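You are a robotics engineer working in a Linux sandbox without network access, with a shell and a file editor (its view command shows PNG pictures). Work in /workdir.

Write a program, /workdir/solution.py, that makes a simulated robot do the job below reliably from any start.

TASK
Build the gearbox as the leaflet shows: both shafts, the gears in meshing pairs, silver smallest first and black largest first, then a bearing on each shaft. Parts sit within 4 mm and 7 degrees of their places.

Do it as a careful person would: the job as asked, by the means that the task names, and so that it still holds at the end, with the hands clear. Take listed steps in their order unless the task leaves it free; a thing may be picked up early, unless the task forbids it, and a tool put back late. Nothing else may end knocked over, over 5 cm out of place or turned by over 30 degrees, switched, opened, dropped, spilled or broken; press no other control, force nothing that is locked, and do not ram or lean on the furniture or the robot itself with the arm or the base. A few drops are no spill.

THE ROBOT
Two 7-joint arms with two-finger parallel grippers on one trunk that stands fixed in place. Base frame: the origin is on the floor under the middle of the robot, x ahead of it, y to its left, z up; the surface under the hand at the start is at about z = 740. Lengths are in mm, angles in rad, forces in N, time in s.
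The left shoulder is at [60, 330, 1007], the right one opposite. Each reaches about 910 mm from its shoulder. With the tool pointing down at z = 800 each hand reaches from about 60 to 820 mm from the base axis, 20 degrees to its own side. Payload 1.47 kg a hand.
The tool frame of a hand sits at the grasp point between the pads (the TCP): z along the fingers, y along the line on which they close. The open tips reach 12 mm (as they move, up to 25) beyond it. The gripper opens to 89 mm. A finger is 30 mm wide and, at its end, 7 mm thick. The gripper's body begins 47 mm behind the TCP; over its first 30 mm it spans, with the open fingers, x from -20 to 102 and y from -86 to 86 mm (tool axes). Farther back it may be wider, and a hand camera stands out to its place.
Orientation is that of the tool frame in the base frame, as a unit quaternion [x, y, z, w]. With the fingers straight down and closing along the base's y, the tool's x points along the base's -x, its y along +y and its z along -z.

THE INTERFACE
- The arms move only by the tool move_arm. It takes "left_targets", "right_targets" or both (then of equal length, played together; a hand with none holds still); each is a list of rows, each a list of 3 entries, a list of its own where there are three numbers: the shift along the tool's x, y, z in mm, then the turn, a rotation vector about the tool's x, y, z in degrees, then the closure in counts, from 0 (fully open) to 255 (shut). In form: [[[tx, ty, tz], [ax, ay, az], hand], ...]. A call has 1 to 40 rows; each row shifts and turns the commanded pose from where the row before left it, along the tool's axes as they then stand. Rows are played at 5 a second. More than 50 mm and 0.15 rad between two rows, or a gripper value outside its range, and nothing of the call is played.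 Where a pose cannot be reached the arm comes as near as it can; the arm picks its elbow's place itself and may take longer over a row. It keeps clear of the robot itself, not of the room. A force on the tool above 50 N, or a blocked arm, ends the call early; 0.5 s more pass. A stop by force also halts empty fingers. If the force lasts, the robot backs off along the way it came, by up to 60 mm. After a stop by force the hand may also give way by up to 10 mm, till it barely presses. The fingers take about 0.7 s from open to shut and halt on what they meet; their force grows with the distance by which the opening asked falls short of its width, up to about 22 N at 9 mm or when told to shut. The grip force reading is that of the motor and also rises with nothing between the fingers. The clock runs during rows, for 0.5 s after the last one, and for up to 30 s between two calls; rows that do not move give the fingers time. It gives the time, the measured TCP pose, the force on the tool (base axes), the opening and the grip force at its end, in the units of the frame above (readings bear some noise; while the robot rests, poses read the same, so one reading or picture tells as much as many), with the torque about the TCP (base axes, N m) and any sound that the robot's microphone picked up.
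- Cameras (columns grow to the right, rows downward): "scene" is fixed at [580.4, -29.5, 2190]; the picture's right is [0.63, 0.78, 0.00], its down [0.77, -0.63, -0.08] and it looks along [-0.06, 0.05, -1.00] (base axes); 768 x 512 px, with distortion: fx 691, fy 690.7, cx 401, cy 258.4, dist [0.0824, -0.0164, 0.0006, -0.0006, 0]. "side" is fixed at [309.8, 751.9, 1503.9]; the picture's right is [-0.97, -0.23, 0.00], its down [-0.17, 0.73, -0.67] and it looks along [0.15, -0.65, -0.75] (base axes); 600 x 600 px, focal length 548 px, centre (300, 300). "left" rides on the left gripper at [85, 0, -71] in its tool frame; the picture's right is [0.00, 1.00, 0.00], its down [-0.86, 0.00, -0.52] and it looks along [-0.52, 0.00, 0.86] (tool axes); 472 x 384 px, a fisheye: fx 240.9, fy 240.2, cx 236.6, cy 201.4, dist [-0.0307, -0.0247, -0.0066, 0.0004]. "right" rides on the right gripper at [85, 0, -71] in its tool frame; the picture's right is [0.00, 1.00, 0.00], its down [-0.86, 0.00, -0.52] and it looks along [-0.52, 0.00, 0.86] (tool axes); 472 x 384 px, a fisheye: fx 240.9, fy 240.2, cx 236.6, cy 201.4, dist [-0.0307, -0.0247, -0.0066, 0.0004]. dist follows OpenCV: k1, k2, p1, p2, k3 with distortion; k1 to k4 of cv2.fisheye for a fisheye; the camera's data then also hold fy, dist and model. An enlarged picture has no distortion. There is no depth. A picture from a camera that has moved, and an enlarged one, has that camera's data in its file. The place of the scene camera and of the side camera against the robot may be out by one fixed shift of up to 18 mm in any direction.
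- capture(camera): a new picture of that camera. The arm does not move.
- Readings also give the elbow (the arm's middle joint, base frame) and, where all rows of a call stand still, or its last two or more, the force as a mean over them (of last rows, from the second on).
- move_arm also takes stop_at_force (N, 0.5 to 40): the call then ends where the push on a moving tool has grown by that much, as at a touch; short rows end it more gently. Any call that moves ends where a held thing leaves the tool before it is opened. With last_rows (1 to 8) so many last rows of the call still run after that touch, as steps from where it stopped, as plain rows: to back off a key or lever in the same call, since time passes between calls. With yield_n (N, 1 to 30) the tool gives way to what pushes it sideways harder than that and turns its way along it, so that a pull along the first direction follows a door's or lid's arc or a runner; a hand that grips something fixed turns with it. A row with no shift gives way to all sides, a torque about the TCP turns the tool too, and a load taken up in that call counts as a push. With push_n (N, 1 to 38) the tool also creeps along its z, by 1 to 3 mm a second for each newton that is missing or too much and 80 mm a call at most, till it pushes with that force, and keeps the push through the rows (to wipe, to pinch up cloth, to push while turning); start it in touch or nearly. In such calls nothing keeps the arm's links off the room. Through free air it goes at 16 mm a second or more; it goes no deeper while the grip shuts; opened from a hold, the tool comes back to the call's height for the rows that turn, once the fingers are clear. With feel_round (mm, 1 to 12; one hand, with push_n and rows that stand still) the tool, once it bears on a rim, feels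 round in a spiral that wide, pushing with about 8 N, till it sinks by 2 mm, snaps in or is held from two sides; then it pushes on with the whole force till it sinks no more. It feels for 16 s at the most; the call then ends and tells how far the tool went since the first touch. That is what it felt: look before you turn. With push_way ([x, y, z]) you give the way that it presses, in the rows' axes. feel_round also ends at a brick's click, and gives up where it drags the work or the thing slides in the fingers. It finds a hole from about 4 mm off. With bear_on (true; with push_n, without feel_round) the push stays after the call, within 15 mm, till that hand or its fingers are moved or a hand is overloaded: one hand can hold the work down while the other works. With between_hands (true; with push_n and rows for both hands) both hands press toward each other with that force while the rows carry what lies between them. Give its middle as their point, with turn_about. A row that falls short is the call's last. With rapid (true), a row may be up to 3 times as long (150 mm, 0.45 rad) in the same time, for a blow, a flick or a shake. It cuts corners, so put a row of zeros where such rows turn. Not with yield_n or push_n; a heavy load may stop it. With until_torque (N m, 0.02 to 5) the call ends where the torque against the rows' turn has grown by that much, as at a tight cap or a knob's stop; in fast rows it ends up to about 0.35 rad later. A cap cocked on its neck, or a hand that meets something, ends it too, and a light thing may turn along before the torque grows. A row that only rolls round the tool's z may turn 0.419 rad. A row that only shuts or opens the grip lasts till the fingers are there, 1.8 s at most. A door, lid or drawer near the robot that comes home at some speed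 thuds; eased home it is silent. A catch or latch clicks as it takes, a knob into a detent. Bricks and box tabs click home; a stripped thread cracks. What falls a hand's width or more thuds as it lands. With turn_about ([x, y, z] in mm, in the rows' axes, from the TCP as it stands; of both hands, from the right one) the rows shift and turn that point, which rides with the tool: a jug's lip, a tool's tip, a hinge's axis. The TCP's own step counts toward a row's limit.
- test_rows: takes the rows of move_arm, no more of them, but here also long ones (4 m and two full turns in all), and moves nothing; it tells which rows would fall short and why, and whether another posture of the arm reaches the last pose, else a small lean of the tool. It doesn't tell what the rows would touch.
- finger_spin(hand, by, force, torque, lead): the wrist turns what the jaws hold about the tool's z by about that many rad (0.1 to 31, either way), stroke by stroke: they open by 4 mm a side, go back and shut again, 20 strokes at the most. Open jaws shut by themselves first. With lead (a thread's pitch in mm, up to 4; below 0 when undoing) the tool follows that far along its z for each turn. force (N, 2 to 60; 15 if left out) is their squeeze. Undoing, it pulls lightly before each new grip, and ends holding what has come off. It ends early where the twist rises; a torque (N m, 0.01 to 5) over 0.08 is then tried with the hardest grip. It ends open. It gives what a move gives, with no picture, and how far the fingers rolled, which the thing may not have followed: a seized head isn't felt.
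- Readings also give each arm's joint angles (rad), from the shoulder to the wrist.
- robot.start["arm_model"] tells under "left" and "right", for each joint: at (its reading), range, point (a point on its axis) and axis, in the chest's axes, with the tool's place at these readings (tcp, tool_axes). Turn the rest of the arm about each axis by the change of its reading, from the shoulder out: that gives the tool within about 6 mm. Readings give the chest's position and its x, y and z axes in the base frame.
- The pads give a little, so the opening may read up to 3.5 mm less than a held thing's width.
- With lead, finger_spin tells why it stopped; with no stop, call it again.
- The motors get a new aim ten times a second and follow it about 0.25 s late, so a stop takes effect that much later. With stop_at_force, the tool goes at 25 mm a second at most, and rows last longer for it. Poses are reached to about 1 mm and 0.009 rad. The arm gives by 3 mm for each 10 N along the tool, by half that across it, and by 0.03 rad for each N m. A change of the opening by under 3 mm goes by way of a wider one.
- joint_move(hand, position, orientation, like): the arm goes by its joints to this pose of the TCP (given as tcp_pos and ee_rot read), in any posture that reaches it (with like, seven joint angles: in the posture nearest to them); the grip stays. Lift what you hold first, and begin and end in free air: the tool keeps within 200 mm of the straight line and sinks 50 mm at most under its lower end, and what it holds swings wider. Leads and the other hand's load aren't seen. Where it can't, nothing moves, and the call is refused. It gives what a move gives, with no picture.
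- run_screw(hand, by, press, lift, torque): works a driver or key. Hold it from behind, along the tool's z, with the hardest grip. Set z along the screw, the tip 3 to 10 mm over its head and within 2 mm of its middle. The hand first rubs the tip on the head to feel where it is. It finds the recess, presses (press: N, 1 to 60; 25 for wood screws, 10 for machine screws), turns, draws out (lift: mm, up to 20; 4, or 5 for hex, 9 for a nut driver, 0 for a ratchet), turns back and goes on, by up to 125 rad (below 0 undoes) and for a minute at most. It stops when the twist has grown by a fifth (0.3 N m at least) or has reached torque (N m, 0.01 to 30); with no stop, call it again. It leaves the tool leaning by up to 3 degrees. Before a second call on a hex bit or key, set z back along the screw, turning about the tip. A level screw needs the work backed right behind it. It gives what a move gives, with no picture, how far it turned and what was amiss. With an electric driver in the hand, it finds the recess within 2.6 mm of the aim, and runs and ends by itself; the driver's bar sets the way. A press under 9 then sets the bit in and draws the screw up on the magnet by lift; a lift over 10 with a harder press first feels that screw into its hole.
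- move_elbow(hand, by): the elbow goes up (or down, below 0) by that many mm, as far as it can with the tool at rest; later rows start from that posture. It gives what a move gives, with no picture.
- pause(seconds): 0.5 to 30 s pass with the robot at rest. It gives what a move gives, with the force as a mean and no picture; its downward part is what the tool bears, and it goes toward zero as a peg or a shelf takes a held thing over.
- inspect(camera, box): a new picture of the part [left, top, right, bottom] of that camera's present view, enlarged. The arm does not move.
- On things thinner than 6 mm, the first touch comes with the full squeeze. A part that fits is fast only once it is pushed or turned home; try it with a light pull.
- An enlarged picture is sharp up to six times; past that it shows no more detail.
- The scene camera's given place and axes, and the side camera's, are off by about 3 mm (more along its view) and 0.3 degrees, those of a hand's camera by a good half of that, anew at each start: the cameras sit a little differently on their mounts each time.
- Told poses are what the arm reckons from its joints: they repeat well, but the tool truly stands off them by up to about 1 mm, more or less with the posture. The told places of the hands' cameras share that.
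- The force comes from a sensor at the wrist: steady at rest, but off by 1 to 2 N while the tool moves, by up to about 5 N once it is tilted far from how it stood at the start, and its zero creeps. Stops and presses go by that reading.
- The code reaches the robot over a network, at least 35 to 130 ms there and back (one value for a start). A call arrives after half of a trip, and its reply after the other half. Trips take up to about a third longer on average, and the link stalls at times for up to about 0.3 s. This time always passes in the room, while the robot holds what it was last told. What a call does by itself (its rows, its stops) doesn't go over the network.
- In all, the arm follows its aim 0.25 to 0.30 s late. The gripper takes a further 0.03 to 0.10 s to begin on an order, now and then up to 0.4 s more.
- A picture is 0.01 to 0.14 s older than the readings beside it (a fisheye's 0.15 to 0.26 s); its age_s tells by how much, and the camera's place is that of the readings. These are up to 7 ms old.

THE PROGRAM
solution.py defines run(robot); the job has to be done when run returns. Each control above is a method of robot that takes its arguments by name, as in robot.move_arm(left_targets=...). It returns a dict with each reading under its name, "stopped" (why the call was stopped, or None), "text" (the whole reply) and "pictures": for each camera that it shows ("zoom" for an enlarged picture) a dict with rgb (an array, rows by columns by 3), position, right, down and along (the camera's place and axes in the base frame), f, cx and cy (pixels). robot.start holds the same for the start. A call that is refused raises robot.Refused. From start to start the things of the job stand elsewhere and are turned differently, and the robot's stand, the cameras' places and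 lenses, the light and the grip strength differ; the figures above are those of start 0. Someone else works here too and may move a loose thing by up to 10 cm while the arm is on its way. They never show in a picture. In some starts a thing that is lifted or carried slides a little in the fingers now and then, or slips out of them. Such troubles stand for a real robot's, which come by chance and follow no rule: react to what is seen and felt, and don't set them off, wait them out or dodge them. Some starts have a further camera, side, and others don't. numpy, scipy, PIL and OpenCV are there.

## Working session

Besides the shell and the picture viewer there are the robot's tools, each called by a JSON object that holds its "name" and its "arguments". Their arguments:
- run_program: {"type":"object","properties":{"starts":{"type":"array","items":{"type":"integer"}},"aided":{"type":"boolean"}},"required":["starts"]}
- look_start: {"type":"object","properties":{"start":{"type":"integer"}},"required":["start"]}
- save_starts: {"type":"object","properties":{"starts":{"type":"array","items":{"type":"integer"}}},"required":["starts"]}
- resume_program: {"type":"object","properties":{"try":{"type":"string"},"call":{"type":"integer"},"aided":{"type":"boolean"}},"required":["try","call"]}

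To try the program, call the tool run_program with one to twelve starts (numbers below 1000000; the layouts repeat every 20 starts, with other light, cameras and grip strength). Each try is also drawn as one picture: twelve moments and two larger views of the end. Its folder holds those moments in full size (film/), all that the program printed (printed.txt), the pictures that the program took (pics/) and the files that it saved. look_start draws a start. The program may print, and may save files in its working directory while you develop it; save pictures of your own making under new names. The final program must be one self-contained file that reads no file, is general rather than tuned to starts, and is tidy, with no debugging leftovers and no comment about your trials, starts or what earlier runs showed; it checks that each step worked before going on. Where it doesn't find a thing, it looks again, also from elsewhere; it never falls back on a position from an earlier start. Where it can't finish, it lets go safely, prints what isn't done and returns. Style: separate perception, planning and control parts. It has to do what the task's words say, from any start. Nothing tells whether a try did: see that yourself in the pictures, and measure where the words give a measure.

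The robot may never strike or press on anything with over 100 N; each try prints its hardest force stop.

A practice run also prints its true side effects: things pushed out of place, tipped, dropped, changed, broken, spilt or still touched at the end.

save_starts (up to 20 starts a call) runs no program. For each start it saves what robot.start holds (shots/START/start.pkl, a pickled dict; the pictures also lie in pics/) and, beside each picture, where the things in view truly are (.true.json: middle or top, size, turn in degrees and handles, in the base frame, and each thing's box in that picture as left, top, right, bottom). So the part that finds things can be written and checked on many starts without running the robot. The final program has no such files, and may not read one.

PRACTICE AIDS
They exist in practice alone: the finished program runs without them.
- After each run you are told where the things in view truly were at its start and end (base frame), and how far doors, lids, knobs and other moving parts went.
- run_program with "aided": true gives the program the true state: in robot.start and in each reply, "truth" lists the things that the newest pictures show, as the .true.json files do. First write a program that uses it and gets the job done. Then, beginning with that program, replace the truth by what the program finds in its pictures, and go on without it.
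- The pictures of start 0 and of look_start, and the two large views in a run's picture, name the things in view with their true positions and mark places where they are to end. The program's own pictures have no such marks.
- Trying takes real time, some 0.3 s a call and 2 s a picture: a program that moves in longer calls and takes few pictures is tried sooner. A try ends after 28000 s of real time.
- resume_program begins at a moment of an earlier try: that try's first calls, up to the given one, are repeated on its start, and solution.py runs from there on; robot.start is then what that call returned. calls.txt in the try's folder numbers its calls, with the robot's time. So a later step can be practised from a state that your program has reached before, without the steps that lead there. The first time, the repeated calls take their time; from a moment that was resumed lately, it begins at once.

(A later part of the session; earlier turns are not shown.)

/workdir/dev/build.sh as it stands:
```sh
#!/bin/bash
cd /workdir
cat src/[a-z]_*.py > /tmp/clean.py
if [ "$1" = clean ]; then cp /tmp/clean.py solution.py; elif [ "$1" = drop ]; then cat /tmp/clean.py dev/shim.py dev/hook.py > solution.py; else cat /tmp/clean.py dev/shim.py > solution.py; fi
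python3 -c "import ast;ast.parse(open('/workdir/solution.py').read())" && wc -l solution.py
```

```bash
cd /workdir && cat src/d_parts.py
```

```text
@dataclass(eq=False)
class Sighting:
    """A part where it was seen. Its kind is None if that isn't known; a fallen part may lie in any attitude."""
    kind: object
    pose: Pose
    score: float
    close_up: bool = False
    fallen: bool = False

    @property
    def middle(self):
        return self.pose.apply(self.kind.middle) if self.kind else self.pose.place

    def coincides(self, other):
        return flat_distance(self.middle, other.middle) < 16.0


def sights_of(view, kind, pose):
    return [(view, kind.edges(pose, view.camera.place))]


def facing(view, pose):
    """The pose of a round part, rolled so that its x is on the camera's side."""
    return Pose(pose.place, pose.axes @ yawed(bearing_of(pose.local(view.camera.place))))


def tooth_pattern(view, wheel, pose):
    """How clearly the gear's number of teeth shows (0 to 1), and the pose turned so that x meets a tooth.

    The flat crest of each tooth has the colour of the gear's face, whatever lies behind it.
    """
    angles = np.linspace(0.0, 2 * np.pi, 16 * wheel.teeth, endpoint=False)

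    def ring(radius, z):
        return sample(view.tones, view.project(pose.apply(radius * heading(angles) + z * UP)))

    root, hub = wheel.teeth - 2.5, wheel.outline[0][0]
    face = ring(root - 1.2, 5.0) if root > hub + 3.0 else ring(hub - 1.5, 7.0)
    unlike = np.mean([np.abs(ring(root + out, 5.0) - face).mean(-1) for out in (0.8, 1.4, 2.0)], axis=0)
    likeness = np.exp(-unlike / (np.median(unlike) + 0.02))
    wave = np.mean((likeness - likeness.mean()) * np.exp(1j * wheel.teeth * angles)) / (likeness.std() + 0.02)
    return min(1.0, 1.6 * abs(wave)), Pose(pose.place, pose.axes @ yawed(np.angle(wave) / wheel.teeth))


def seal_redness(view, pose):
    """How clearly a bearing's red seal shows against its steel races, from 0 to 1."""
    def redness(radius):
        tones = sample(view.tones, view.project(pose.apply(circle(radius, 5.0)[:, :3])))
        return tones[:, 0] - tones[:, 1:].mean(-1)

    return float(np.clip(np.percentile(redness(11.0), 25) - np.median(redness(14.6)), 0.0, 0.25) / 0.25)


def shade_match(view, kind, points, divide):
    """1 if the grey level at the points is on the part's side of the divide between black and silver, else less."""
    excess = np.median(sample(view.rgb, view.project(points)).mean(-1)) - divide
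    return 1.0 - 0.45 * np.clip((excess if kind.black else -excess) / 30.0, 0.0, 1.0)


def edge_score(view, kind, pose, span=0.0):
    return max(0.0, match_edges(*sights_of(view, kind, pose)[0], [pose], 0.2, span)[0][0])


def judge(view, kind, pose):
    score = edge_score(view, kind, pose)
    if isinstance(kind, Shaft):
        score *= score * shade_match(view, kind, pose.apply(np.outer(np.arange(10.0, 70.0, 3.0), UP)), 90.0)
    elif kind is BEARING:
        score *= seal_redness(view, pose)
    else:
        clarity, pose = tooth_pattern(view, kind, pose)
        hub_face = pose.apply(circle(kind.outline[0][0] - 1.5, kind.top)[:, :3])
        score = np.sqrt(score * clarity) * shade_match(view, kind, hub_face, 110.0)
    return Sighting(kind, pose, float(score))


def match_part(view, kind, poses, blur, span):
    """Scores and shifted poses, the best first."""
    poses = [facing(view, pose) for pose in poses]
    edges = kind.edges(poses[0], view.camera.place, max(2.0, 2.5 * blur))
    return sorted(match_edges(view, edges, poses, blur, span), key=lambda match: -match[0])


def polish(view, kind, pose, freedom, frame):
    reaches = np.linspace(max(1.5, view.scale_at(pose.place)), 1.5, 5)
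    return refine(sights_of(view, kind, pose), pose, freedom, reaches, frame)[0]


def recognise(view, guesses, span, freedom=(3.0, 3.0, 4.0, 0.15, 0.15, 0.15), frame=np.eye(3), tries=6):
    """The best fitting one of the guesses, which map kinds to poses that may be span mm off."""
    rough = [(score * 0.85 ** rank, kind, pose) for kind, poses in guesses.items()
             for rank, (score, pose) in enumerate(match_part(view, kind, poses, 0.45, span)[:tries])]
    return surest([judge(view, kind, polish(view, kind, pose, freedom, frame))
                   for _, kind, pose in sorted(rough, key=lambda match: -match[0])[:tries]])


def surest(sightings):
    """The best sighting. A face looks much the same leaning either way from the camera, so the flatter wins a tie."""
    return max(sightings, key=lambda sighting: sighting.score * (1.0 - 0.12 * sighting.pose.tilt))


def distinct(sightings):
    """The sightings without those that a surer one at the same place rules out."""
    ranked = sorted(sightings, key=lambda sighting: (sighting.kind is None, -sighting.score))
    return [sighting for index, sighting in enumerate(ranked) if not any(map(sighting.coincides, ranked[:index]))]


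def leans(tilt, count):
    return [tilt * heading(way) for way in np.linspace(0.0, 2 * np.pi, count, endpoint=False)]


def see_again(view, sighting, span):
    """A closer fit of a part that is thought to lie within span mm of where it was seen."""
    kind, pose = sighting.kind, sighting.pose
    swings = [pose.swung(sighting.middle, pose.axes @ lean) for lean in leans(min(0.18, 3.0 / kind.extent), 6)]
    return recognise(view, {kind: [pose] + swings}, span, tries=4)


def resting_poses(view, point, kind, floors):
    """The ways in which a part may rest on one of the floors, if its bore or collar is seen at point."""
    if isinstance(kind, Shaft):
        return [Pose(view.slide(point, HOLDER_Z + COLLAR_THICKNESS) - COLLAR_THICKNESS * UP)]
    rests = [(floor + kind.top, np.eye(3)) for floor in floors]
    rests += [(floors[0] + kind.top + 5.0, turn(lean)) for lean in leans(0.3, 8) + leans(0.55, 12)]
    return [Pose(view.slide(point, z + kind.top * axes[2, 2]) - kind.top * axes[:, 2], axes) for z, axes in rests]


def identify(view, point, kinds, floors, span):
    """Which of the kinds lies within span mm of the line of sight through point, and how."""
    first = recognise(view, {kind: resting_poses(view, point, kind, floors) for kind in kinds}, span)
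    return surest([first, see_again(view, first, 1.5)])


class Scanner:
    """Matches edge samples at every spot of a picture at once.

    The picture about a point is redrawn as by a stereographic lens, in which a thing looks alike everywhere.
    """
    SCALE = 1.7

    def __init__(self, view, point, radius, margin):
        eye = view.camera.place
        self.camera = Pose(eye, turn(rotation_between(UP, unit(point - eye))))
        self.distance = np.linalg.norm(point - eye)
        self.size = cv2.getOptimalDFTSize(int(2 * (radius + margin) * self.SCALE))
        x, y = np.meshgrid(*[(np.arange(self.size) - self.size // 2) / (2 * self.SCALE * self.distance)] * 2)
        self.rays = unit(np.stack([2 * x, 2 * y, 1.0 - x * x - y * y], -1))
        self.near_middle = 2 * self.distance * np.hypot(x, y) < radius
        pixels = view.project(self.camera.apply(self.rays))
        tones = sample(cv2.GaussianBlur(view.tones, (0, 0), 0.3 * view.scale_at(point) / self.SCALE), pixels)
        field = edge_field(tones, 0.9) * view.inside(pixels)
        self.spectrum = cv2.dft(np.dstack([field.real, field.imag]))

    def correlate(self, places, directions):
        """The match at every spot, for edge samples given as complex numbers."""
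        kernel = np.zeros((self.size, self.size), np.complex64)
        cells = np.rint(places.imag).astype(int), np.rint(places.real).astype(int)
        np.add.at(kernel, cells, -directions ** 2 / len(places))
        product = cv2.mulSpectrums(self.spectrum, cv2.dft(np.dstack([kernel.real, kernel.imag])), 0, conjB=True)
        return cv2.idft(product, flags=cv2.DFT_SCALE)[..., 0]

    def best_poses(self, kind, slant, rolls, distances):
        """The three best spots for a part seen at this slant, each with its best roll and distance."""
        axes = turn([0.0, np.pi - slant, 0.0])
        pose = Pose(self.distance * UP - axes @ kind.middle, axes)
        edges = kind.edges(self.camera * pose, self.camera.place, 1.5)
        ends = [pose.apply(edges[:, :3] + step * edges[:, 3:]) for step in (0.0, 0.05)]
        start, end = (points[:, :2] @ [1.0, 1.0j] / points[:, 2] * self.SCALE * self.distance for points in ends)
        trials = [(roll, distance) for roll in rolls for distance in distances]
        best, which = np.zeros(self.near_middle.shape, np.float32), np.zeros(self.near_middle.shape, int)
        for index, (roll, distance) in enumerate(trials):
            score = self.correlate(start * np.exp(1j * roll) * self.distance / distance,
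                                   np.exp(1j * (roll + np.angle(end - start))))
            which[score > best] = index
            np.maximum(best, score, out=best)
        peaks = zip(*np.nonzero((best == maximum_filter(best, 15)) & (best > 0.0) & self.near_middle))
        for cell in sorted(peaks, key=lambda cell: -best[cell])[:3]:
            roll, distance = trials[which[cell]]
            attitude = turn(rotation_between(UP, self.rays[cell])) @ yawed(roll) @ axes
            yield self.camera * Pose(distance * self.rays[cell] - attitude @ kind.middle, attitude)


def hunt(view, kind, point, radius, heights):
    """Guesses for a part in any attitude, its middle about a point and between two heights; the best come first."""
    scanner, guesses = Scanner(view, point, radius, kind.extent), []
    far, near = (np.linalg.norm(view.slide(point, z) - view.camera.place) + share * radius
                 for z, share in zip(heights, (0.6, -0.1)))
    distances = np.geomspace(near, far, 1 + int(17.0 * np.log(far / near)))
    for slant, sweep_width in kind.slants():
        rolls = np.linspace(0.0, 2 * np.pi, 1 + int(4.0 * sweep_width), endpoint=False)
        for pose in scanner.best_poses(kind, slant, rolls, distances):
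            pose = polish(view, kind, pose, [2.0, 2.0, 8.0, 0.1, 0.1, 0.1], scanner.camera.axes)
            guesses.append(Sighting(kind, pose, edge_score(view, kind, pose), close_up=True, fallen=True))
    return sorted(guesses, key=lambda guess: -guess.score)


def testimony(view, kind, pose):
    """How well the edges in one view bear out a part's pose. A wheel must also show its colour and teeth or seal."""
    eye = view.camera.place
    if isinstance(kind, Wheel):
        if not kind.shows_to(pose, eye) or judge(view, kind, kind.face_toward(pose, eye - pose.place)).score < 0.22:
            return 0.0
    return edge_score(view, kind, pose, 0.4)


def triangulate(views, source, guess):
    """A guess from the source view, fitted to the views that show it. Its score is the least that enough give it."""
    kind, pose = guess.kind, guess.pose
    views = [view for view in views
             if view.inside(view.project(guess.middle)) and kind.shows_to(pose, view.camera.place)]
    if len(views) < kind.witnesses:
        return replace(guess, score=0.0)
    poses = [pose.moved(way * unit(guess.middle - source.camera.place)) for way in np.arange(-24.0, 24.1, 2.0)]
    matches = [match_edges(view, kind.edges(pose, view.camera.place, 2.5), poses, 0.6, 1.0) for view in views]
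    support = np.array([[score for score, _ in match] for match in matches]).T
    best = support.sum(1).argmax()
    pose, clear = poses[best], support[best] >= min(0.2, np.sort(support[best])[-kind.witnesses])
    for reaches in ((5, 4, 3), (3, 2, 1.5, 1.5)):
        sights = [(view, kind.edges(pose, view.camera.place)) for view in compress(views, clear)]
        pose = refine(sights, pose, [2.0, 2.0, 2.0, 0.08, 0.08, 0.08], reaches)[0]
    scores = sorted(testimony(view, kind, pose) for view in views)
    return replace(guess, pose=kind.face_toward(pose, UP), score=scores[-kind.witnesses])


def settled(view, sighting, floors):
    """The sighting made exact by what holds for a thing at rest: it lies flat or it leans, on a floor."""
    kind, pose = sighting.kind, sighting.pose
    sights, turning, rest = sights_of(view, kind, pose), [0.05, 0.05, 0.05], kind.resting_axis(pose.axis)
    if np.linalg.norm(rest - pose.axis) < (min(0.2, 3.0 / kind.radius) if rest is UP else 0.07):
        pose, turning = pose.swung(sighting.middle, rotation_between(pose.axis, rest)), [0.0, 0.0, 0.05]
        pose = refine(sights, pose, [2.0, 2.0, 4.0] + turning, (2, 1.5, 1.5))[0]
    heights = np.array(floors) + kind.depth(pose.axis)
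    if isinstance(kind, Shaft) and rest is UP:
        heights = np.array([HOLDER_Z, SEAT_Z])
    z = heights[np.argmin(np.abs(heights - pose.place[2]))]
    if abs(z - pose.place[2]) < 3.5:
        pose = refine(sights, Pose(view.slide(pose.place, z), pose.axes), [2.0, 2.0, 0.0] + turning, (2, 1.5))[0]
    return replace(sighting, pose=pose)


def tooth_phase(view, sighting):
    """A gear's pose with x exactly on a tooth, from the outlines of the teeth's crests in a close-up."""
    teeth, crests = sighting.kind.teeth, []
    for tooth in np.linspace(0.0, 2 * np.pi, teeth, endpoint=False):
        for side in (-1, 1):
            ends = np.array([[teeth - 2.1, 0.58 * side, 5.0], [teeth + 0.1, 0.38 * side, 5.0]]) @ yawed(tooth).T
            crests.append(line(*ends, 0.5))
    poses = [sighting.pose * Pose(np.zeros(3), yawed(phase / teeth)) for phase in np.radians(np.arange(0, 360, 10))]
    return best_of(match_edges(view, np.vstack(crests), poses, 0.15))[1]


def see_held(view, tool, kind, held):
    """The part between the fingers, which may have slid down or swung from the pose held in the tool."""
    expected, pads = tool * held, tool.apply([0.0, 0.0, 14.0])

    def search(swings, freedom):
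        poses = [expected.moved(-slide * UP).swung(pads, swing * tool.axes[:, 1])
                 for swing in swings for slide in np.arange(-3.0, kind.most_slide, 3.0)]
        return recognise(view, {kind: poses}, 3.0, [2.0, 1.5, 3.0, 0.005, freedom, 0.0], tool.axes)

    straight = search([0.0, -0.02, 0.02], 0.01) if isinstance(kind, Shaft) else search([0.0], 0.0)
    swung = search(np.outer([0.05, 0.09, 0.14, 0.22, 0.32, 0.45], [-1.0, 1.0]).ravel(), 0.05)
    if swung.score > 1.25 * straight.score + 0.05:
        return swung
    ray, offset = unit(straight.pose.place - view.camera.place), straight.pose.place - expected.place
    trust = ray / np.array([0.5, 0.5, kind.most_slide / 3.0]) ** 2
    along = -(trust @ offset) / (trust @ ray + (1.0 if isinstance(kind, Shaft) else 0.16))
    return replace(straight, pose=straight.pose.moved(along * ray))


def see_fitted(view, step, case):
    """The step's part on its seat's axis, at whatever height it has stopped."""
    rises = np.arange(0.0, 22.0 if isinstance(step.kind, Shaft) else STACK_TOP + 10.0 - step.z, 2.5)
    poses = [Pose(step.place_in(case) + rise * UP) for rise in rises]
    return recognise(view, {step.kind: poses}, 1.0, [0.5, 0.5, 3.0, 0.02, 0.02, 0.0])


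def clutter(chart):
    """How densely edges of several directions lie about each cell of a map."""
    field = edge_field(chart.tones, 0.7 / chart.step)
    clear = field / (np.abs(field) + 1e-6) * chart.rough()
    straight = np.hypot(chart.ring_mean(clear.real.copy(), 0, 13), chart.ring_mean(clear.imag.copy(), 0, 13))
    return chart.ring_mean(np.abs(clear), 0, 13) - straight


def find_spots(chart, count):
    """Small lone things on a map: for each its point, its view, how well it is ringed as a bore is, and its score."""
    field, offsets = edge_field(chart.tones, 0.7 / chart.step), chart.offsets(15.0)
    radii = np.abs(offsets) + 1e-6
    kernel = (offsets / radii) ** 2 / radii * ((radii > 4.5) & (radii < 14.5))
    kernel /= np.abs(kernel).sum()
    ringed = chart.filtered(field.real.copy(), kernel.real) + chart.filtered(field.imag.copy(), kernel.imag)
    busy = clutter(chart)
    score = np.maximum(ringed, 0.0) + busy - 1.5 * chart.ring_mean(busy, 40, 50)
    return [(chart.points[cell].astype(float), chart.view_at(cell), float(ringed[cell]), float(score[cell]))
            for cell in chart.peaks(score, 14.0, count, 0.3)]


def find_changes(before, now, count):
    """Where something has turned up on a map since it had the tones before: the points and their scores."""
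    change = cv2.GaussianBlur(now.tones - before, (0, 0), 1.5 / now.step)
    for source in np.unique(now.source):
        change[now.source == source] -= np.median(change[now.source == source], axis=0)
    changed = np.clip(np.linalg.norm(change, axis=-1) / 0.2 - 0.5, 0.0, 1.0)
    score = now.ring_mean(changed * now.ring_mean(now.rough(), 0, 3), 0, 14)
    return [(now.points[cell].astype(float), float(score[cell])) for cell in now.peaks(score, 35.0, count, 0.08)]


def find_leaflet(view, low, high):
    """The middle of the standing leaflet's foot, with x the way that it leans; None if it isn't seen."""
    chart = Map([view], low, high, TABLE_Z, 3.0)
    field, offsets, feet = edge_field(chart.tones, 1.0), chart.offsets(LEAFLET_HALF_WIDTH + 60.0), []
    for yaw in np.radians(np.arange(-80, 81, 1.5)):
        turned = offsets * np.exp(1j * yaw)
        foot = (np.abs(turned.imag) < 3.0) * np.sign(LEAFLET_HALF_WIDTH - np.abs(turned.real))
        score = chart.filtered(-(field * np.exp(2j * yaw)).real.astype(np.float32), foot / np.abs(foot).sum())
        feet += [(score[cell], Pose(chart.points[cell].astype(float), yawed(yaw)))
                 for cell in chart.peaks(score, 30, 2, 0.15)]
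    corners = [(x, side * LEAFLET_HALF_WIDTH, z) for x, z, side in
               ((0.0, 0.0, -1), (0.0, 0.0, 1), (*LEAFLET_TOP, 1), (*LEAFLET_TOP, -1))]
    outline = np.vstack([line(corners[index - 1], corners[index], 8.0) for index in range(4)])
    spine = np.linspace(*np.reshape(corners, (2, 2, 3)).mean(1), 12)[1:-1]
    sheet = spine[:, None] + np.outer(np.linspace(-195, 195, 20), [0, 1, 0])
    grey, matches = view.tones.mean(-1), []
    for _, foot in sorted(feet, key=lambda found: -found[0])[:30]:
        poses = [foot.moved(y * foot.axes[:, 1]) for y in (0, -50, 50)]
        for score, pose in match_edges(view, outline, poses, 2.5, 25.0):
            pixels = view.project(pose.apply(sheet))
            seen = view.inside(pixels)
            paper = np.mean(sample(grey, pixels)[seen] > np.median(grey[::8, ::8]) + 0.2) if seen.any() else 0.0
            matches.append((score * min(paper, 0.5) / (0.3 + 0.2 * seen.mean()), pose))
    if not matches or best_of(matches)[0] < 0.4:
        return None
    pose = best_of(matches)[1]
    return Pose(view.slide(pose.place, TABLE_Z), pose.axes)


def open_ground(view, centre, radius, floor, part=None):
    """A function that tells how much of the ground under some points shows edges other than the part's.

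    What lies beyond a long straight edge, as seen from the part, may be a ledge and counts as well.
    """
    chart = Map([view], centre - radius, centre + radius, floor, 0.7)
    rough = np.where(chart.source >= 0, chart.rough(), 0.3).astype(np.float32)

    def cells(points):
        return ((points[..., :2] - chart.points[0, 0, :2]) / chart.step)[..., ::-1]

    if part:
        rims = np.vstack([circle(radius + 2.5, z)[:, :3] for radius, z in part.kind.outline])
        outline = np.array([view.slide(point, floor) for point in part.pose.apply(rims)])
        cv2.fillConvexPoly(rough, cv2.convexHull(np.rint(cells(outline)).astype(np.int32)), 0.0)
        edges = (rough > 0.6).astype(np.uint8)
        for _ in range(5):
            lines = cv2.HoughLines(edges, 1.0, np.pi / 180, int(55.0 / chart.step))
            if lines is None:
                break
            distance, normal = lines[0, 0, 0], heading(lines[0, 0, 1])[:2]
            beyond = (cells(chart.points) @ normal - distance) * np.sign(distance - cells(part.middle) @ normal)
            rough[beyond > 0.0] = np.maximum(rough[beyond > 0.0], 0.6)
            edges[np.abs(beyond) < 5.0] = 0
    rough = cv2.GaussianBlur(rough, (0, 0), 2.0)
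    return lambda points: float(sample(rough, cells(points)).mean())
```

```bash
cd /workdir && awk 'length>120{print FILENAME": "FNR}' src/*.py; dev/build.sh clean; python3 /tmp/unused.py; cp -r src dev/src_035
```

```text
2167 solution.py
[]
resting_axis {'axis'}
shows_to {'eye', 'pose'}
face_toward {'way'}
state {'view'}
[]
undefined set()
```

{"name": "run_program", "arguments": {"starts": [112,113,114,115,116,117]}}

```text
start 112: the program ran to its end; ended at 606 s after 382 calls; force stops 0; side effects: none; picture: runs/035_start112/film.png
truly, at the start (base frame, mm): crankcase half middle [510.0, -60.0, 768.0], turned -90.0 degrees; main shaft middle [578.0, 237.0, 805.0], turned -90.0 degrees; smallest silver gear middle [371.0, 150.0, 756.0], turned -115.0 degrees; small silver gear middle [354.0, -42.0, 747.0], turned 89.0 degrees; large silver gear middle [473.0, 167.0, 756.0], turned -148.0 degrees; largest silver gear middle [497.0, 356.0, 747.0], turned -71.0 degrees; ball bearing middle [632.0, 26.0, 745.0], turned -73.0 degrees; lay shaft middle [578.0, -357.0, 800.0], turned -90.0 degrees; largest black gear middle [511.0, -349.0, 756.0], turned 61.0 degrees; large black gear middle [379.0, -169.0, 747.0], turned -48.0 degrees; small black gear middle [513.0, -461.0, 747.0], turned 120.0 degrees; smallest black gear middle [336.0, -323.0, 747.0], turned -176.0 degrees; ball bearing middle [661.0, -234.0, 745.0], turned -111.0 degrees; lay shaft board middle [490.0, -315.0, 755.0], turned -90.0 degrees; main shaft board middle [490.0, 195.0, 755.0], turned -90.0 degrees
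truly, at the end (base frame, mm): crankcase half middle [510.0, -60.0, 768.0], turned -90.0 degrees; main shaft middle [510.0, -82.0, 810.0], turned -23.0 degrees; smallest silver gear middle [510.0, -82.0, 786.0], turned -32.0 degrees; small silver gear middle [510.0, -82.0, 800.0], turned 161.0 degrees; large silver gear middle [510.0, -82.0, 814.0], turned -148.0 degrees; largest silver gear middle [510.0, -82.0, 828.0], turned -67.0 degrees; ball bearing middle [510.0, -82.0, 840.0], turned 156.0 degrees; lay shaft middle [510.0, -122.0, 805.0], turned -169.0 degrees; largest black gear middle [510.0, -122.0, 786.0], turned -39.0 degrees; large black gear middle [510.0, -122.0, 800.0], turned -145.0 degrees; small black gear middle [510.0, -122.0, 814.0], turned 99.0 degrees; smallest black gear middle [510.0, -122.0, 828.0], turned 91.0 degrees; ball bearing middle [510.0, -122.0, 840.0], turned -103.0 degrees; fallen leaf middle [420.0, 530.0, 742.0], turned 153.0 degrees; fallen leaf middle [355.0, 442.0, 742.0], turned -125.0 degrees
truly, parts that move: choke knob slides from 0 (shut) to 13 (open) mm: 0 at the start, 0 to 0 on the way, 0 at the end
small silver gear on the main seat: the fingers closed to 0 mm, not on the small silver gear
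The gearbox is built.

start 113: the program ran to its end; ended at 571 s after 354 calls; force stops 0; side effects: none; picture: runs/035_start113/film.png
truly, at the start (base frame, mm): crankcase half middle [559.0, -18.0, 768.0], turned 93.0 degrees; main shaft middle [628.0, 287.0, 805.0], turned -90.0 degrees; smallest silver gear middle [525.0, 170.0, 756.0], turned 18.0 degrees; small silver gear middle [383.0, 270.0, 747.0], turned 32.0 degrees; large silver gear middle [438.0, -25.0, 747.0], turned -10.0 degrees; largest silver gear middle [531.0, 287.0, 756.0], turned -109.0 degrees; ball bearing middle [670.0, 164.0, 752.0], turned 55.0 degrees; lay shaft middle [645.0, -319.0, 800.0], turned -91.0 degrees; largest black gear middle [433.0, -100.0, 747.0], turned -103.0 degrees; large black gear middle [564.0, -229.0, 756.0], turned -68.0 degrees; small black gear middle [542.0, -436.0, 747.0], turned -93.0 degrees; smallest black gear middle [422.0, -378.0, 747.0], turned 53.0 degrees; ball bearing middle [704.0, -144.0, 745.0], turned 101.0 degrees; main shaft board middle [540.0, 245.0, 755.0], turned -90.0 degrees; lay shaft board middle [558.0, -275.0, 755.0], turned -91.0 degrees; fallen leaf middle [405.0, 492.0, 742.0], turned -125.0 degrees
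truly, at the end (base frame, mm): crankcase half middle [559.0, -18.0, 768.0], turned 93.0 degrees; main shaft middle [558.0, 4.0, 810.0], turned -177.0 degrees; smallest silver gear middle [558.0, 4.0, 786.0], turned 11.0 degrees; small silver gear middle [558.0, 4.0, 800.0], turned -43.0 degrees; large silver gear middle [558.0, 4.0, 814.0], turned 84.0 degrees; largest silver gear middle [558.0, 4.0, 828.0], turned -127.0 degrees; ball bearing middle [556.0, 44.0, 840.0], turned -34.0 degrees; lay shaft middle [556.0, 44.0, 805.0], turned 87.0 degrees; largest black gear middle [556.0, 44.0, 786.0], turned -68.0 degrees; large black gear middle [556.0, 44.0, 800.0], turned -48.0 degrees; small black gear middle [556.0, 44.0, 814.0], turned 100.0 degrees; smallest black gear middle [556.0, 44.0, 828.0], turned 72.0 degrees; ball bearing middle [558.0, 4.0, 840.0], turned -87.0 degrees; fallen leaf middle [405.0, 492.0, 742.0], turned -125.0 degrees; fallen leaf middle [470.0, 580.0, 742.0], turned 153.0 degrees
truly, parts that move: choke knob slides from 0 (shut) to 13 (open) mm: 0 at the start, 0 to 0 on the way, 0 at the end
The gearbox is built.

start 114: the program ran to its end; ended at 665 s after 386 calls; force stops 0; side effects: none; picture: runs/035_start114/film.png
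truly, at the start (base frame, mm): crankcase half middle [467.0, -92.0, 768.0], turned 8.0 degrees; main shaft middle [578.0, 187.0, 805.0], turned -90.0 degrees; smallest silver gear middle [348.0, 140.0, 750.0], turned 172.0 degrees; small silver gear middle [550.0, 244.0, 750.0], turned -92.0 degrees; large silver gear middle [436.0, 98.0, 756.0], turned -165.0 degrees; largest silver gear middle [501.0, 67.0, 756.0], turned 83.0 degrees; ball bearing middle [612.0, 122.0, 754.0], turned 41.0 degrees; lay shaft middle [578.0, -407.0, 800.0], turned -90.0 degrees; largest black gear middle [492.0, -323.0, 756.0], turned -90.0 degrees; large black gear middle [357.0, -235.0, 747.0], turned 68.0 degrees; small black gear middle [439.0, -229.0, 747.0], turned 168.0 degrees; smallest black gear middle [537.0, -500.0, 747.0], turned -7.0 degrees; ball bearing middle [673.0, -384.0, 745.0], turned 76.0 degrees; main shaft board middle [490.0, 145.0, 755.0], turned -90.0 degrees; lay shaft board middle [490.0, -365.0, 755.0], turned -90.0 degrees; pebble middle [612.0, 297.0, 742.0], turned -40.0 degrees
truly, at the end (base frame, mm): crankcase half middle [467.0, -92.0, 768.0], turned 8.0 degrees; main shaft middle [488.0, -89.0, 810.0], turned 24.0 degrees; smallest silver gear middle [488.0, -89.0, 786.0], turned 13.0 degrees; small silver gear middle [488.0, -89.0, 800.0], turned -173.0 degrees; large silver gear middle [488.0, -89.0, 814.0], turned 170.0 degrees; largest silver gear middle [488.0, -89.0, 828.0], turned -18.0 degrees; ball bearing middle [488.0, -89.0, 840.0], turned -145.0 degrees; lay shaft middle [528.0, -83.0, 805.0], turned -12.0 degrees; largest black gear middle [528.0, -84.0, 786.0], turned -142.0 degrees; large black gear middle [528.0, -83.0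, 800.0], turned 31.0 degrees; small black gear middle [528.0, -83.0, 814.0], turned 102.0 degrees; smallest black gear middle [528.0, -83.0, 828.0], turned -90.0 degrees; ball bearing middle [528.0, -83.0, 840.0], turned 33.0 degrees; fallen leaf middle [420.0, 480.0, 742.0], turned 153.0 degrees; fallen leaf middle [355.0, 392.0, 742.0], turned -125.0 degrees
truly, parts that move: choke knob slides from 0 (shut) to 13 (open) mm: 0 at the start, 0 to 0 on the way, 0 at the end
large silver gear on the main seat: the fingers closed to 0 mm, not on the large silver gear
The gearbox is built.

start 115: the program ran to its end; ended at 612 s after 375 calls; force stops 0; side effects: none; picture: runs/035_start115/film.png
truly, at the start (base frame, mm): crankcase half middle [422.0, -58.0, 768.0], turned 122.0 degrees; main shaft middle [478.0, 237.0, 805.0], turned -90.0 degrees; smallest silver gear middle [365.0, 348.0, 747.0], turned 120.0 degrees; small silver gear middle [421.0, 266.0, 756.0], turned -86.0 degrees; large silver gear middle [233.0, 97.0, 747.0], turned -42.0 degrees; largest silver gear middle [311.0, 227.0, 756.0], turned 70.0 degrees; ball bearing middle [550.0, 183.0, 745.0], turned 87.0 degrees; lay shaft middle [478.0, -357.0, 800.0], turned -90.0 degrees; largest black gear middle [312.0, -482.0, 747.0], turned -58.0 degrees; large black gear middle [250.0, -84.0, 747.0], turned -177.0 degrees; small black gear middle [324.0, -243.0, 756.0], turned -81.0 degrees; smallest black gear middle [430.0, -431.0, 747.0], turned -137.0 degrees; ball bearing middle [491.0, -243.0, 754.0], turned -24.0 degrees; main shaft board middle [390.0, 195.0, 755.0], turned -90.0 degrees; lay shaft board middle [390.0, -315.0, 755.0], turned -90.0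 degrees; pebble middle [512.0, 347.0, 742.0], turned -40.0 degrees
truly, at the end (base frame, mm): crankcase half middle [422.0, -58.0, 768.0], turned 122.0 degrees; main shaft middle [410.0, -39.0, 810.0], turned -154.0 degrees; smallest silver gear middle [410.0, -39.0, 786.0], turned 112.0 degrees; small silver gear middle [410.0, -39.0, 800.0], turned -79.0 degrees; large silver gear middle [410.0, -39.0, 814.0], turned -95.0 degrees; largest silver gear middle [410.0, -39.0, 828.0], turned 51.0 degrees; ball bearing middle [410.0, -39.0, 840.0], turned -172.0 degrees; lay shaft middle [388.0, -6.0, 805.0], turned 115.0 degrees; largest black gear middle [388.0, -5.0, 786.0], turned -20.0 degrees; large black gear middle [388.0, -6.0, 800.0], turned -155.0 degrees; small black gear middle [388.0, -6.0, 814.0], turned -41.0 degrees; smallest black gear middle [388.0, -5.0, 828.0], turned -100.0 degrees; ball bearing middle [389.0, -6.0, 840.0], turned 6.0 degrees; fallen leaf middle [320.0, 530.0, 742.0], turned 153.0 degrees; fallen leaf middle [255.0, 442.0, 742.0], turned -125.0 degrees
truly, parts that move: choke knob slides from 0 (shut) to 13 (open) mm: 0 at the start, 0 to 0 on the way, 0 at the end
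The gearbox is built.

start 116: the program ran to its end; ended at 545 s after 351 calls; force stops 0; side effects: none; picture: runs/035_start116/film.png
truly, at the start (base frame, mm): crankcase half middle [468.0, 102.0, 768.0], turned -87.0 degrees; main shaft middle [528.0, 387.0, 805.0], turned -90.0 degrees; smallest silver gear middle [502.0, 287.0, 756.0], turned -176.0 degrees; small silver gear middle [350.0, 117.0, 747.0], turned 108.0 degrees; large silver gear middle [311.0, 260.0, 754.0], turned -143.0 degrees; largest silver gear middle [380.0, 487.0, 747.0], turned 140.0 degrees; ball bearing middle [587.0, 24.0, 745.0], turned 155.0 degrees; lay shaft middle [528.0, -207.0, 800.0], turned -90.0 degrees; largest black gear middle [498.0, -305.0, 747.0], turned -74.0 degrees; large black gear middle [324.0, 21.0, 747.0], turned -21.0 degrees; small black gear middle [309.0, -325.0, 747.0], turned -47.0 degrees; smallest black gear middle [478.0, -117.0, 756.0], turned -8.0 degrees; ball bearing middle [556.0, -160.0, 754.0], turned -84.0 degrees; lay shaft board middle [440.0, -165.0, 755.0], turned -90.0 degrees; main shaft board middle [440.0, 345.0, 755.0], turned -90.0 degrees; gearbox leaflet middle [740.0, 251.0, 873.0], turned -90.0 degrees
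truly, at the end (base frame, mm): crankcase half middle [468.0, 102.0, 768.0], turned -87.0 degrees; main shaft middle [469.0, 80.0, 810.0], turned -20.0 degrees; smallest silver gear middle [469.0, 80.0, 786.0], turned -176.0 degrees; small silver gear middle [469.0, 80.0, 800.0], turned 162.0 degrees; large silver gear middle [470.0, 80.0, 814.0], turned 63.0 degrees; largest silver gear middle [469.0, 80.0, 828.0], turned 147.0 degrees; ball bearing middle [469.0, 80.0, 840.0], turned -89.0 degrees; lay shaft middle [471.0, 40.0, 805.0], turned -85.0 degrees; largest black gear middle [471.0, 40.0, 786.0], turned -57.0 degrees; large black gear middle [471.0, 40.0, 800.0], turned -142.0 degrees; small black gear middle [471.0, 40.0, 814.0], turned -35.0 degrees; smallest black gear middle [471.0, 40.0, 828.0], turned -24.0 degrees; ball bearing middle [471.0, 40.0, 840.0], turned 163.0 degrees; fallen leaf middle [305.0, 592.0, 742.0], turned -125.0 degrees; fallen leaf middle [370.0, 680.0, 742.0], turned 153.0 degrees
truly, parts that move: choke knob slides from 0 (shut) to 13 (open) mm: 0 at the start, 0 to 0 on the way, 0 at the end
The gearbox is built.

start 117: the program ran to its end; ended at 663 s after 420 calls; force stops 0; side effects: none; picture: runs/035_start117/film.png
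truly, at the start (base frame, mm): crankcase half middle [464.0, 33.0, 768.0], turned -90.0 degrees; main shaft middle [528.0, 337.0, 805.0], turned -90.0 degrees; smallest silver gear middle [424.0, 433.0, 747.0], turned 152.0 degrees; small silver gear middle [431.0, 304.0, 756.0], turned -109.0 degrees; large silver gear middle [475.0, 211.0, 756.0], turned 94.0 degrees; largest silver gear middle [316.0, 335.0, 756.0], turned -105.0 degrees; ball bearing middle [573.0, 49.0, 745.0], turned 2.0 degrees; lay shaft middle [528.0, -257.0, 800.0], turned -90.0 degrees; largest black gear middle [328.0, 99.0, 747.0], turned -48.0 degrees; large black gear middle [443.0, -234.0, 756.0], turned -107.0 degrees; small black gear middle [400.0, -352.0, 747.0], turned 149.0 degrees; smallest black gear middle [519.0, -338.0, 747.0], turned -156.0 degrees; ball bearing middle [598.0, -168.0, 745.0], turned -105.0 degrees; lay shaft board middle [440.0, -215.0, 755.0], turned -90.0 degrees; main shaft board middle [440.0, 295.0, 755.0], turned -90.0 degrees; oily cotton waste middle [717.0, -234.0, 756.0]
truly, at the end (base frame, mm): crankcase half middle [464.0, 33.0, 768.0], turned -90.0 degrees; main shaft middle [464.0, 11.0, 810.0], turned -23.0 degrees; smallest silver gear middle [464.0, 11.0, 786.0], turned 145.0 degrees; small silver gear middle [465.0, 11.0, 800.0], turned -103.0 degrees; large silver gear middle [464.0, 11.0, 814.0], turned 89.0 degrees; largest silver gear middle [464.0, 11.0, 828.0], turned -91.0 degrees; ball bearing middle [465.0, 11.0, 840.0], turned 84.0 degrees; lay shaft middle [464.0, -29.0, 805.0], turned -80.0 degrees; largest black gear middle [464.0, -29.0, 786.0], turned -137.0 degrees; large black gear middle [464.0, -29.0, 800.0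], turned -134.0 degrees; small black gear middle [464.0, -29.0, 814.0], turned 159.0 degrees; smallest black gear middle [464.0, -30.0, 828.0], turned -140.0 degrees; ball bearing middle [464.0, -30.0, 840.0], turned -146.0 degrees; fallen leaf middle [305.0, 542.0, 742.0], turned -125.0 degrees; fallen leaf middle [370.0, 630.0, 742.0], turned 153.0 degrees
truly, parts that move: choke knob slides from 0 (shut) to 13 (open) mm: 0 at the start, 0 to 0 on the way, 0 at the end
small silver gear on the main seat: the fingers closed to 0 mm, not on the small silver gear
ball bearing on the lay seat: the ball bearing slipped out of the fingers
ball bearing on the lay seat: the ball bearing has to be laid down and gripped anew
The gearbox is built.
```

```bash
cd /workdir; for d in runs/035_*; do echo $d $(awk '{printf "%s ", $4}' $d/calls.txt | grep -o "capture test_rows move_arm \(move_elbow \)\?capture" | wc -l); done; awk '{printf "%s:%s ", $1, $4}' runs/035_start112/calls.txt | grep -o "[0-9]*:capture [0-9]*:test_rows [0-9]*:move_arm \([0-9]*:move_elbow \)\?[0-9]*:capture"
```

```text
runs/035_start112 3
runs/035_start113 2
runs/035_start114 2
runs/035_start115 2
runs/035_start116 2
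runs/035_start117 2
19:capture 20:test_rows 21:move_arm 22:capture
55:capture 56:test_rows 57:move_arm 58:capture
196:capture 197:test_rows 198:move_arm 199:capture
```

{"name": "run_program", "arguments": {"starts": [118,119,120,121,122,129]}}

```text
start 118: the program ran to its end; ended at 607 s after 353 calls; force stops 0; side effects: none; picture: runs/036_start118/film.png
truly, at the start (base frame, mm): crankcase half middle [453.0, -95.0, 768.0], turned -92.0 degrees; main shaft middle [528.0, 187.0, 805.0], turned -90.0 degrees; smallest silver gear middle [468.0, 112.0, 756.0], turned 145.0 degrees; small silver gear middle [303.0, -13.0, 747.0], turned -5.0 degrees; large silver gear middle [332.0, -171.0, 747.0], turned -171.0 degrees; largest silver gear middle [419.0, 227.0, 756.0], turned 80.0 degrees; ball bearing middle [573.0, 58.0, 751.0], turned 11.0 degrees; lay shaft middle [528.0, -407.0, 800.0], turned -90.0 degrees; largest black gear middle [321.0, -246.0, 747.0], turned -108.0 degrees; large black gear middle [320.0, -91.0, 747.0], turned 46.0 degrees; small black gear middle [514.0, -332.0, 756.0], turned 156.0 degrees; smallest black gear middle [321.0, -407.0, 756.0], turned -25.0 degrees; ball bearing middle [583.0, -107.0, 745.0], turned 63.0 degrees; main shaft board middle [440.0, 145.0, 755.0], turned -90.0 degrees; lay shaft board middle [440.0, -365.0, 755.0], turned -90.0 degrees; pebble middle [562.0, 297.0, 742.0], turned -40.0 degrees
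truly, at the end (base frame, mm): crankcase half middle [453.0, -95.0, 768.0], turned -92.0 degrees; main shaft middle [452.0, -117.0, 810.0], turned -28.0 degrees; smallest silver gear middle [452.0, -117.0, 786.0], turned 151.0 degrees; small silver gear middle [452.0, -118.0, 800.0], turned -170.0 degrees; large silver gear middle [452.0, -118.0, 814.0], turned 107.0 degrees; largest silver gear middle [452.0, -117.0, 828.0], turned 78.0 degrees; ball bearing middle [450.0, -158.0, 840.0], turned 117.0 degrees; lay shaft middle [450.0, -157.0, 805.0], turned -96.0 degrees; largest black gear middle [451.0, -158.0, 786.0], turned -89.0 degrees; large black gear middle [451.0, -157.0, 800.0], turned -63.0 degrees; small black gear middle [450.0, -158.0, 814.0], turned -50.0 degrees; smallest black gear middle [450.0, -158.0, 828.0], turned -110.0 degrees; ball bearing middle [452.0, -117.0, 840.0], turned 25.0 degrees; fallen leaf middle [370.0, 480.0, 742.0], turned 153.0 degrees; fallen leaf middle [305.0, 392.0, 742.0], turned -125.0 degrees
truly, parts that move: choke knob slides from 0 (shut) to 13 (open) mm: 0 at the start, 0 to 0 on the way, 0 at the end
The gearbox is built.

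start 119: the program ran to its end; ended at 638 s after 388 calls; force stops 0; side effects: none; picture: runs/036_start119/film.png
truly, at the start (base frame, mm): crankcase half middle [460.0, -60.0, 768.0], turned -90.0 degrees; main shaft middle [528.0, 237.0, 805.0], turned -90.0 degrees; smallest silver gear middle [330.0, 130.0, 756.0], turned 165.0 degrees; small silver gear middle [360.0, 272.0, 756.0], turned -146.0 degrees; large silver gear middle [385.0, 102.0, 753.0], turned -8.0 degrees; largest silver gear middle [312.0, 54.0, 747.0], turned 116.0 degrees; ball bearing middle [609.0, 165.0, 745.0], turned 75.0 degrees; lay shaft middle [528.0, -357.0, 800.0], turned -90.0 degrees; largest black gear middle [449.0, -471.0, 747.0], turned 145.0 degrees; large black gear middle [322.0, -267.0, 756.0], turned -40.0 degrees; small black gear middle [307.0, -94.0, 747.0], turned -18.0 degrees; smallest black gear middle [347.0, -376.0, 756.0], turned 46.0 degrees; ball bearing middle [573.0, -281.0, 753.0], turned 33.0 degrees; lay shaft board middle [440.0, -315.0, 755.0], turned -90.0 degrees; main shaft board middle [440.0, 195.0, 755.0], turned -90.0 degrees; oily cotton waste middle [717.0, -334.0, 756.0]
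truly, at the end (base frame, mm): crankcase half middle [460.0, -60.0, 768.0], turned -90.0 degrees; main shaft middle [460.0, -82.0, 810.0], turned -91.0 degrees; smallest silver gear middle [460.0, -82.0, 786.0], turned -104.0 degrees; small silver gear middle [460.0, -82.0, 800.0], turned -147.0 degrees; large silver gear middle [460.0, -82.0, 814.0], turned -4.0 degrees; largest silver gear middle [460.0, -82.0, 828.0], turned -83.0 degrees; ball bearing middle [460.0, -82.0, 840.0], turned 25.0 degrees; lay shaft middle [460.0, -122.0, 805.0], turned -175.0 degrees; largest black gear middle [460.0, -122.0, 786.0], turned -149.0 degrees; large black gear middle [460.0, -122.0, 800.0], turned -44.0 degrees; small black gear middle [460.0, -122.0, 814.0], turned -64.0 degrees; smallest black gear middle [460.0, -122.0, 828.0], turned -49.0 degrees; ball bearing middle [460.0, -122.0, 840.0], turned 123.0 degrees; fallen leaf middle [370.0, 530.0, 742.0], turned 153.0 degrees; fallen leaf middle [305.0, 442.0, 742.0], turned -125.0 degrees
truly, parts that move: choke knob slides from 0 (shut) to 13 (open) mm: 0 at the start, 0 to 0 on the way, 0 at the end
smallest black gear on the lay seat: the fingers closed to 0 mm, not on the smallest black gear
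The gearbox is built.

start 120: the program ran to its end; ended at 558 s after 357 calls; force stops 0; side effects: none; picture: runs/036_start120/film.png
truly, at the start (base frame, mm): crankcase half middle [502.0, 46.0, 768.0], turned 96.0 degrees; main shaft middle [578.0, 337.0, 805.0], turned -90.0 degrees; smallest silver gear middle [549.0, 449.0, 747.0], turned -105.0 degrees; small silver gear middle [447.0, 362.0, 756.0], turned 7.0 degrees; large silver gear middle [502.0, 266.0, 756.0], turned -139.0 degrees; largest silver gear middle [430.0, 432.0, 747.0], turned -150.0 degrees; ball bearing middle [628.0, 353.0, 751.0], turned 127.0 degrees; lay shaft middle [578.0, -257.0, 800.0], turned -90.0 degrees; largest black gear middle [520.0, -152.0, 756.0], turned 21.0 degrees; large black gear middle [346.0, -49.0, 747.0], turned -143.0 degrees; small black gear middle [500.0, -363.0, 747.0], turned 150.0 degrees; smallest black gear middle [352.0, -333.0, 747.0], turned 151.0 degrees; ball bearing middle [708.0, -276.0, 745.0], turned 25.0 degrees; main shaft board middle [490.0, 295.0, 755.0], turned -90.0 degrees; lay shaft board middle [490.0, -215.0, 755.0], turned -90.0 degrees; pebble middle [612.0, 447.0, 742.0], turned -40.0 degrees
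truly, at the end (base frame, mm): crankcase half middle [502.0, 46.0, 768.0], turned 96.0 degrees; main shaft middle [500.0, 68.0, 810.0], turned -165.0 degrees; small silver gear middle [500.0, 68.0, 800.0], turned 16.0 degrees; large silver gear middle [500.0, 69.0, 814.0], turned 59.0 degrees; largest silver gear middle [500.0, 69.0, 828.0], turned -155.0 degrees; ball bearing middle [495.0, 108.0, 840.0], turned 25.0 degrees; lay shaft middle [495.0, 108.0, 805.0], turned 82.0 degrees; largest black gear middle [496.0, 109.0, 786.0], turned 25.0 degrees; large black gear middle [495.0, 108.0, 800.0], turned 115.0 degrees; small black gear middle [495.0, 108.0, 814.0], turned 165.0 degrees; smallest black gear middle [495.0, 109.0, 828.0], turned 155.0 degrees; ball bearing middle [500.0, 69.0, 840.0], turned -59.0 degrees; fallen leaf middle [355.0, 542.0, 742.0], turned -125.0 degrees; fallen leaf middle [420.0, 630.0, 742.0], turned 153.0 degrees
truly, parts that move: choke knob slides from 0 (shut) to 13 (open) mm: 0 at the start, 0 to 0 on the way, 0 at the end; idle screw turns from 0 (shut) to 540 (open) degrees: 180 at the start, 180 to 180 on the way, 180 at the end; throttle lever turns from 0 (shut) to 75 (open) degrees: -0 at the start, -0 to -0 on the way, -0 at the end
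The gearbox is built.

start 121: the program ran to its end; ended at 817 s after 477 calls; force stops 0; side effects: none; picture: runs/036_start121/film.png
truly, at the start (base frame, mm): crankcase half middle [432.0, -43.0, 768.0], turned -86.0 degrees; main shaft middle [528.0, 237.0, 805.0], turned -90.0 degrees; smallest silver gear middle [271.0, 223.0, 747.0], turned 78.0 degrees; small silver gear middle [409.0, 163.0, 756.0], turned 55.0 degrees; large silver gear middle [287.0, -10.0, 747.0], turned -88.0 degrees; largest silver gear middle [471.0, 343.0, 747.0], turned -111.0 degrees; ball bearing middle [602.0, 302.0, 745.0], turned 65.0 degrees; lay shaft middle [542.0, -347.0, 800.0], turned -92.0 degrees; largest black gear middle [463.0, -336.0, 756.0], turned -150.0 degrees; large black gear middle [305.0, -115.0, 747.0], turned 90.0 degrees; small black gear middle [334.0, -356.0, 756.0], turned -34.0 degrees; smallest black gear middle [419.0, -439.0, 747.0], turned 60.0 degrees; ball bearing middle [676.0, -265.0, 745.0], turned 119.0 degrees; main shaft board middle [440.0, 195.0, 755.0], turned -90.0 degrees; pebble middle [562.0, 347.0, 742.0], turned -40.0 degrees; gearbox leaflet middle [748.0, 91.0, 873.0], turned -90.0 degrees
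truly, at the end (base frame, mm): crankcase half middle [432.0, -43.0, 768.0], turned -86.0 degrees; main shaft middle [434.0, -65.0, 810.0], turned -18.0 degrees; smallest silver gear middle [434.0, -65.0, 786.0], turned -149.0 degrees; small silver gear middle [434.0, -65.0, 800.0], turned -109.0 degrees; large silver gear middle [434.0, -65.0, 814.0], turned 28.0 degrees; largest silver gear middle [434.0, -65.0, 828.0], turned -129.0 degrees; ball bearing middle [437.0, -105.0, 840.0], turned -134.0 degrees; lay shaft middle [437.0, -105.0, 805.0], turned -83.0 degrees; largest black gear middle [437.0, -105.0, 786.0], turned 172.0 degrees; large black gear middle [437.0, -105.0, 800.0], turned 148.0 degrees; small black gear middle [437.0, -105.0, 814.0], turned 155.0 degrees; smallest black gear middle [437.0, -105.0, 828.0], turned 79.0 degrees; ball bearing middle [434.0, -65.0, 840.0], turned -107.0 degrees; fallen leaf middle [370.0, 530.0, 742.0], turned 153.0 degrees; fallen leaf middle [305.0, 442.0, 742.0], turned -125.0 degrees
truly, parts that move: choke knob slides from 0 (shut) to 13 (open) mm: 0 at the start, 0 to 0 on the way, 0 at the end
smallest silver gear on the main seat: the smallest silver gear slipped out of the fingers
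The gearbox is built.

start 122: the program ran to its end; ended at 623 s after 374 calls; force stops 0; side effects: none; picture: runs/036_start122/film.png
truly, at the start (base frame, mm): crankcase half middle [391.0, -1.0, 768.0], turned 99.0 degrees; main shaft middle [528.0, 287.0, 805.0], turned -90.0 degrees; smallest silver gear middle [310.0, 339.0, 751.0], turned 148.0 degrees; small silver gear middle [415.0, 176.0, 756.0], turned 86.0 degrees; large silver gear middle [311.0, 236.0, 756.0], turned -161.0 degrees; largest silver gear middle [486.0, 391.0, 747.0], turned 30.0 degrees; ball bearing middle [625.0, 370.0, 745.0], turned 130.0 degrees; lay shaft middle [540.0, -292.0, 800.0], turned -89.0 degrees; largest black gear middle [370.0, -427.0, 747.0], turned -155.0 degrees; large black gear middle [475.0, -286.0, 756.0], turned 117.0 degrees; small black gear middle [476.0, -395.0, 747.0], turned -103.0 degrees; smallest black gear middle [312.0, -238.0, 752.0], turned 22.0 degrees; ball bearing middle [529.0, 35.0, 745.0], turned 61.0 degrees; lay shaft board middle [452.0, -251.0, 755.0], turned -89.0 degrees; main shaft board middle [440.0, 245.0, 755.0], turned -90.0 degrees; pebble middle [562.0, 397.0, 742.0], turned -40.0 degrees
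truly, at the end (base frame, mm): crankcase half middle [391.0, -1.0, 768.0], turned 99.0 degrees; main shaft middle [388.0, 21.0, 810.0], turned 105.0 degrees; smallest silver gear middle [388.0, 21.0, 786.0], turned 142.0 degrees; small silver gear middle [388.0, 21.0, 800.0], turned -83.0 degrees; large silver gear middle [388.0, 21.0, 814.0], turned 138.0 degrees; largest silver gear middle [388.0, 21.0, 828.0], turned 28.0 degrees; ball bearing middle [382.0, 61.0, 840.0], turned 104.0 degrees; lay shaft middle [382.0, 61.0, 805.0], turned -3.0 degrees; largest black gear middle [382.0, 61.0, 786.0], turned -16.0 degrees; large black gear middle [382.0, 61.0, 800.0], turned -163.0 degrees; small black gear middle [382.0, 61.0, 814.0], turned -74.0 degrees; smallest black gear middle [382.0, 61.0, 828.0], turned -65.0 degrees; ball bearing middle [388.0, 21.0, 840.0], turned 32.0 degrees; fallen leaf middle [305.0, 492.0, 742.0], turned -125.0 degrees; fallen leaf middle [370.0, 580.0, 742.0], turned 153.0 degrees
The gearbox is built.

start 129: the program ran to its end; ended at 631 s after 404 calls; force stops 0; side effects: none; picture: runs/036_start129/film.png
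truly, at the start (base frame, mm): crankcase half middle [521.0, -140.0, 768.0], turned -89.0 degrees; main shaft middle [578.0, 137.0, 805.0], turned -90.0 degrees; smallest silver gear middle [339.0, 112.0, 747.0], turned 176.0 degrees; small silver gear middle [453.0, 249.0, 747.0], turned 141.0 degrees; large silver gear middle [363.0, 49.0, 756.0], turned -67.0 degrees; largest silver gear middle [492.0, 53.0, 756.0], turned -21.0 degrees; ball bearing middle [574.0, 283.0, 745.0], turned -123.0 degrees; lay shaft middle [578.0, -457.0, 800.0], turned -90.0 degrees; largest black gear middle [381.0, -165.0, 747.0], turned 30.0 degrees; large black gear middle [394.0, -267.0, 747.0], turned -83.0 degrees; small black gear middle [517.0, -581.0, 747.0], turned -111.0 degrees; smallest black gear middle [369.0, -348.0, 756.0], turned -31.0 degrees; ball bearing middle [647.0, -228.0, 745.0], turned -40.0 degrees; main shaft board middle [490.0, 95.0, 755.0], turned -90.0 degrees; fallen leaf middle [355.0, 342.0, 742.0], turned -125.0 degrees; sweet wrapper middle [633.0, 259.0, 740.0], its own corners [[611.0, 256.0, 740.0], [649.0, 245.0, 740.0], [655.0, 262.0, 740.0], [617.0, 274.0, 740.0]], 100% lying open
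truly, at the end (base frame, mm): crankcase half middle [521.0, -140.0, 768.0], turned -89.0 degrees; main shaft middle [521.0, -162.0, 810.0], turned -25.0 degrees; smallest silver gear middle [522.0, -162.0, 786.0], turned -96.0 degrees; small silver gear middle [522.0, -162.0, 800.0], turned 92.0 degrees; large silver gear middle [522.0, -162.0, 814.0], turned 91.0 degrees; largest silver gear middle [522.0, -162.0, 828.0], turned 147.0 degrees; ball bearing middle [522.0, -202.0, 840.0], turned 155.0 degrees; lay shaft middle [522.0, -202.0, 805.0], turned -90.0 degrees; largest black gear middle [523.0, -202.0, 786.0], turned -59.0 degrees; large black gear middle [523.0, -202.0, 800.0], turned -37.0 degrees; small black gear middle [522.0, -202.0, 814.0], turned 75.0 degrees; smallest black gear middle [522.0, -202.0, 828.0], turned -146.0 degrees; ball bearing middle [521.0, -162.0, 840.0], turned -152.0 degrees; fallen leaf middle [420.0, 430.0, 742.0], turned 153.0 degrees; fallen leaf middle [355.0, 342.0, 742.0], turned -125.0 degrees
smallest black gear on the lay seat: the smallest black gear slipped out of the fingers
smallest black gear on the lay seat: the fingers closed to 0 mm, not on the smallest black gear
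ball bearing on the main seat: the ball bearing slipped out of the fingers
The gearbox is built.
```

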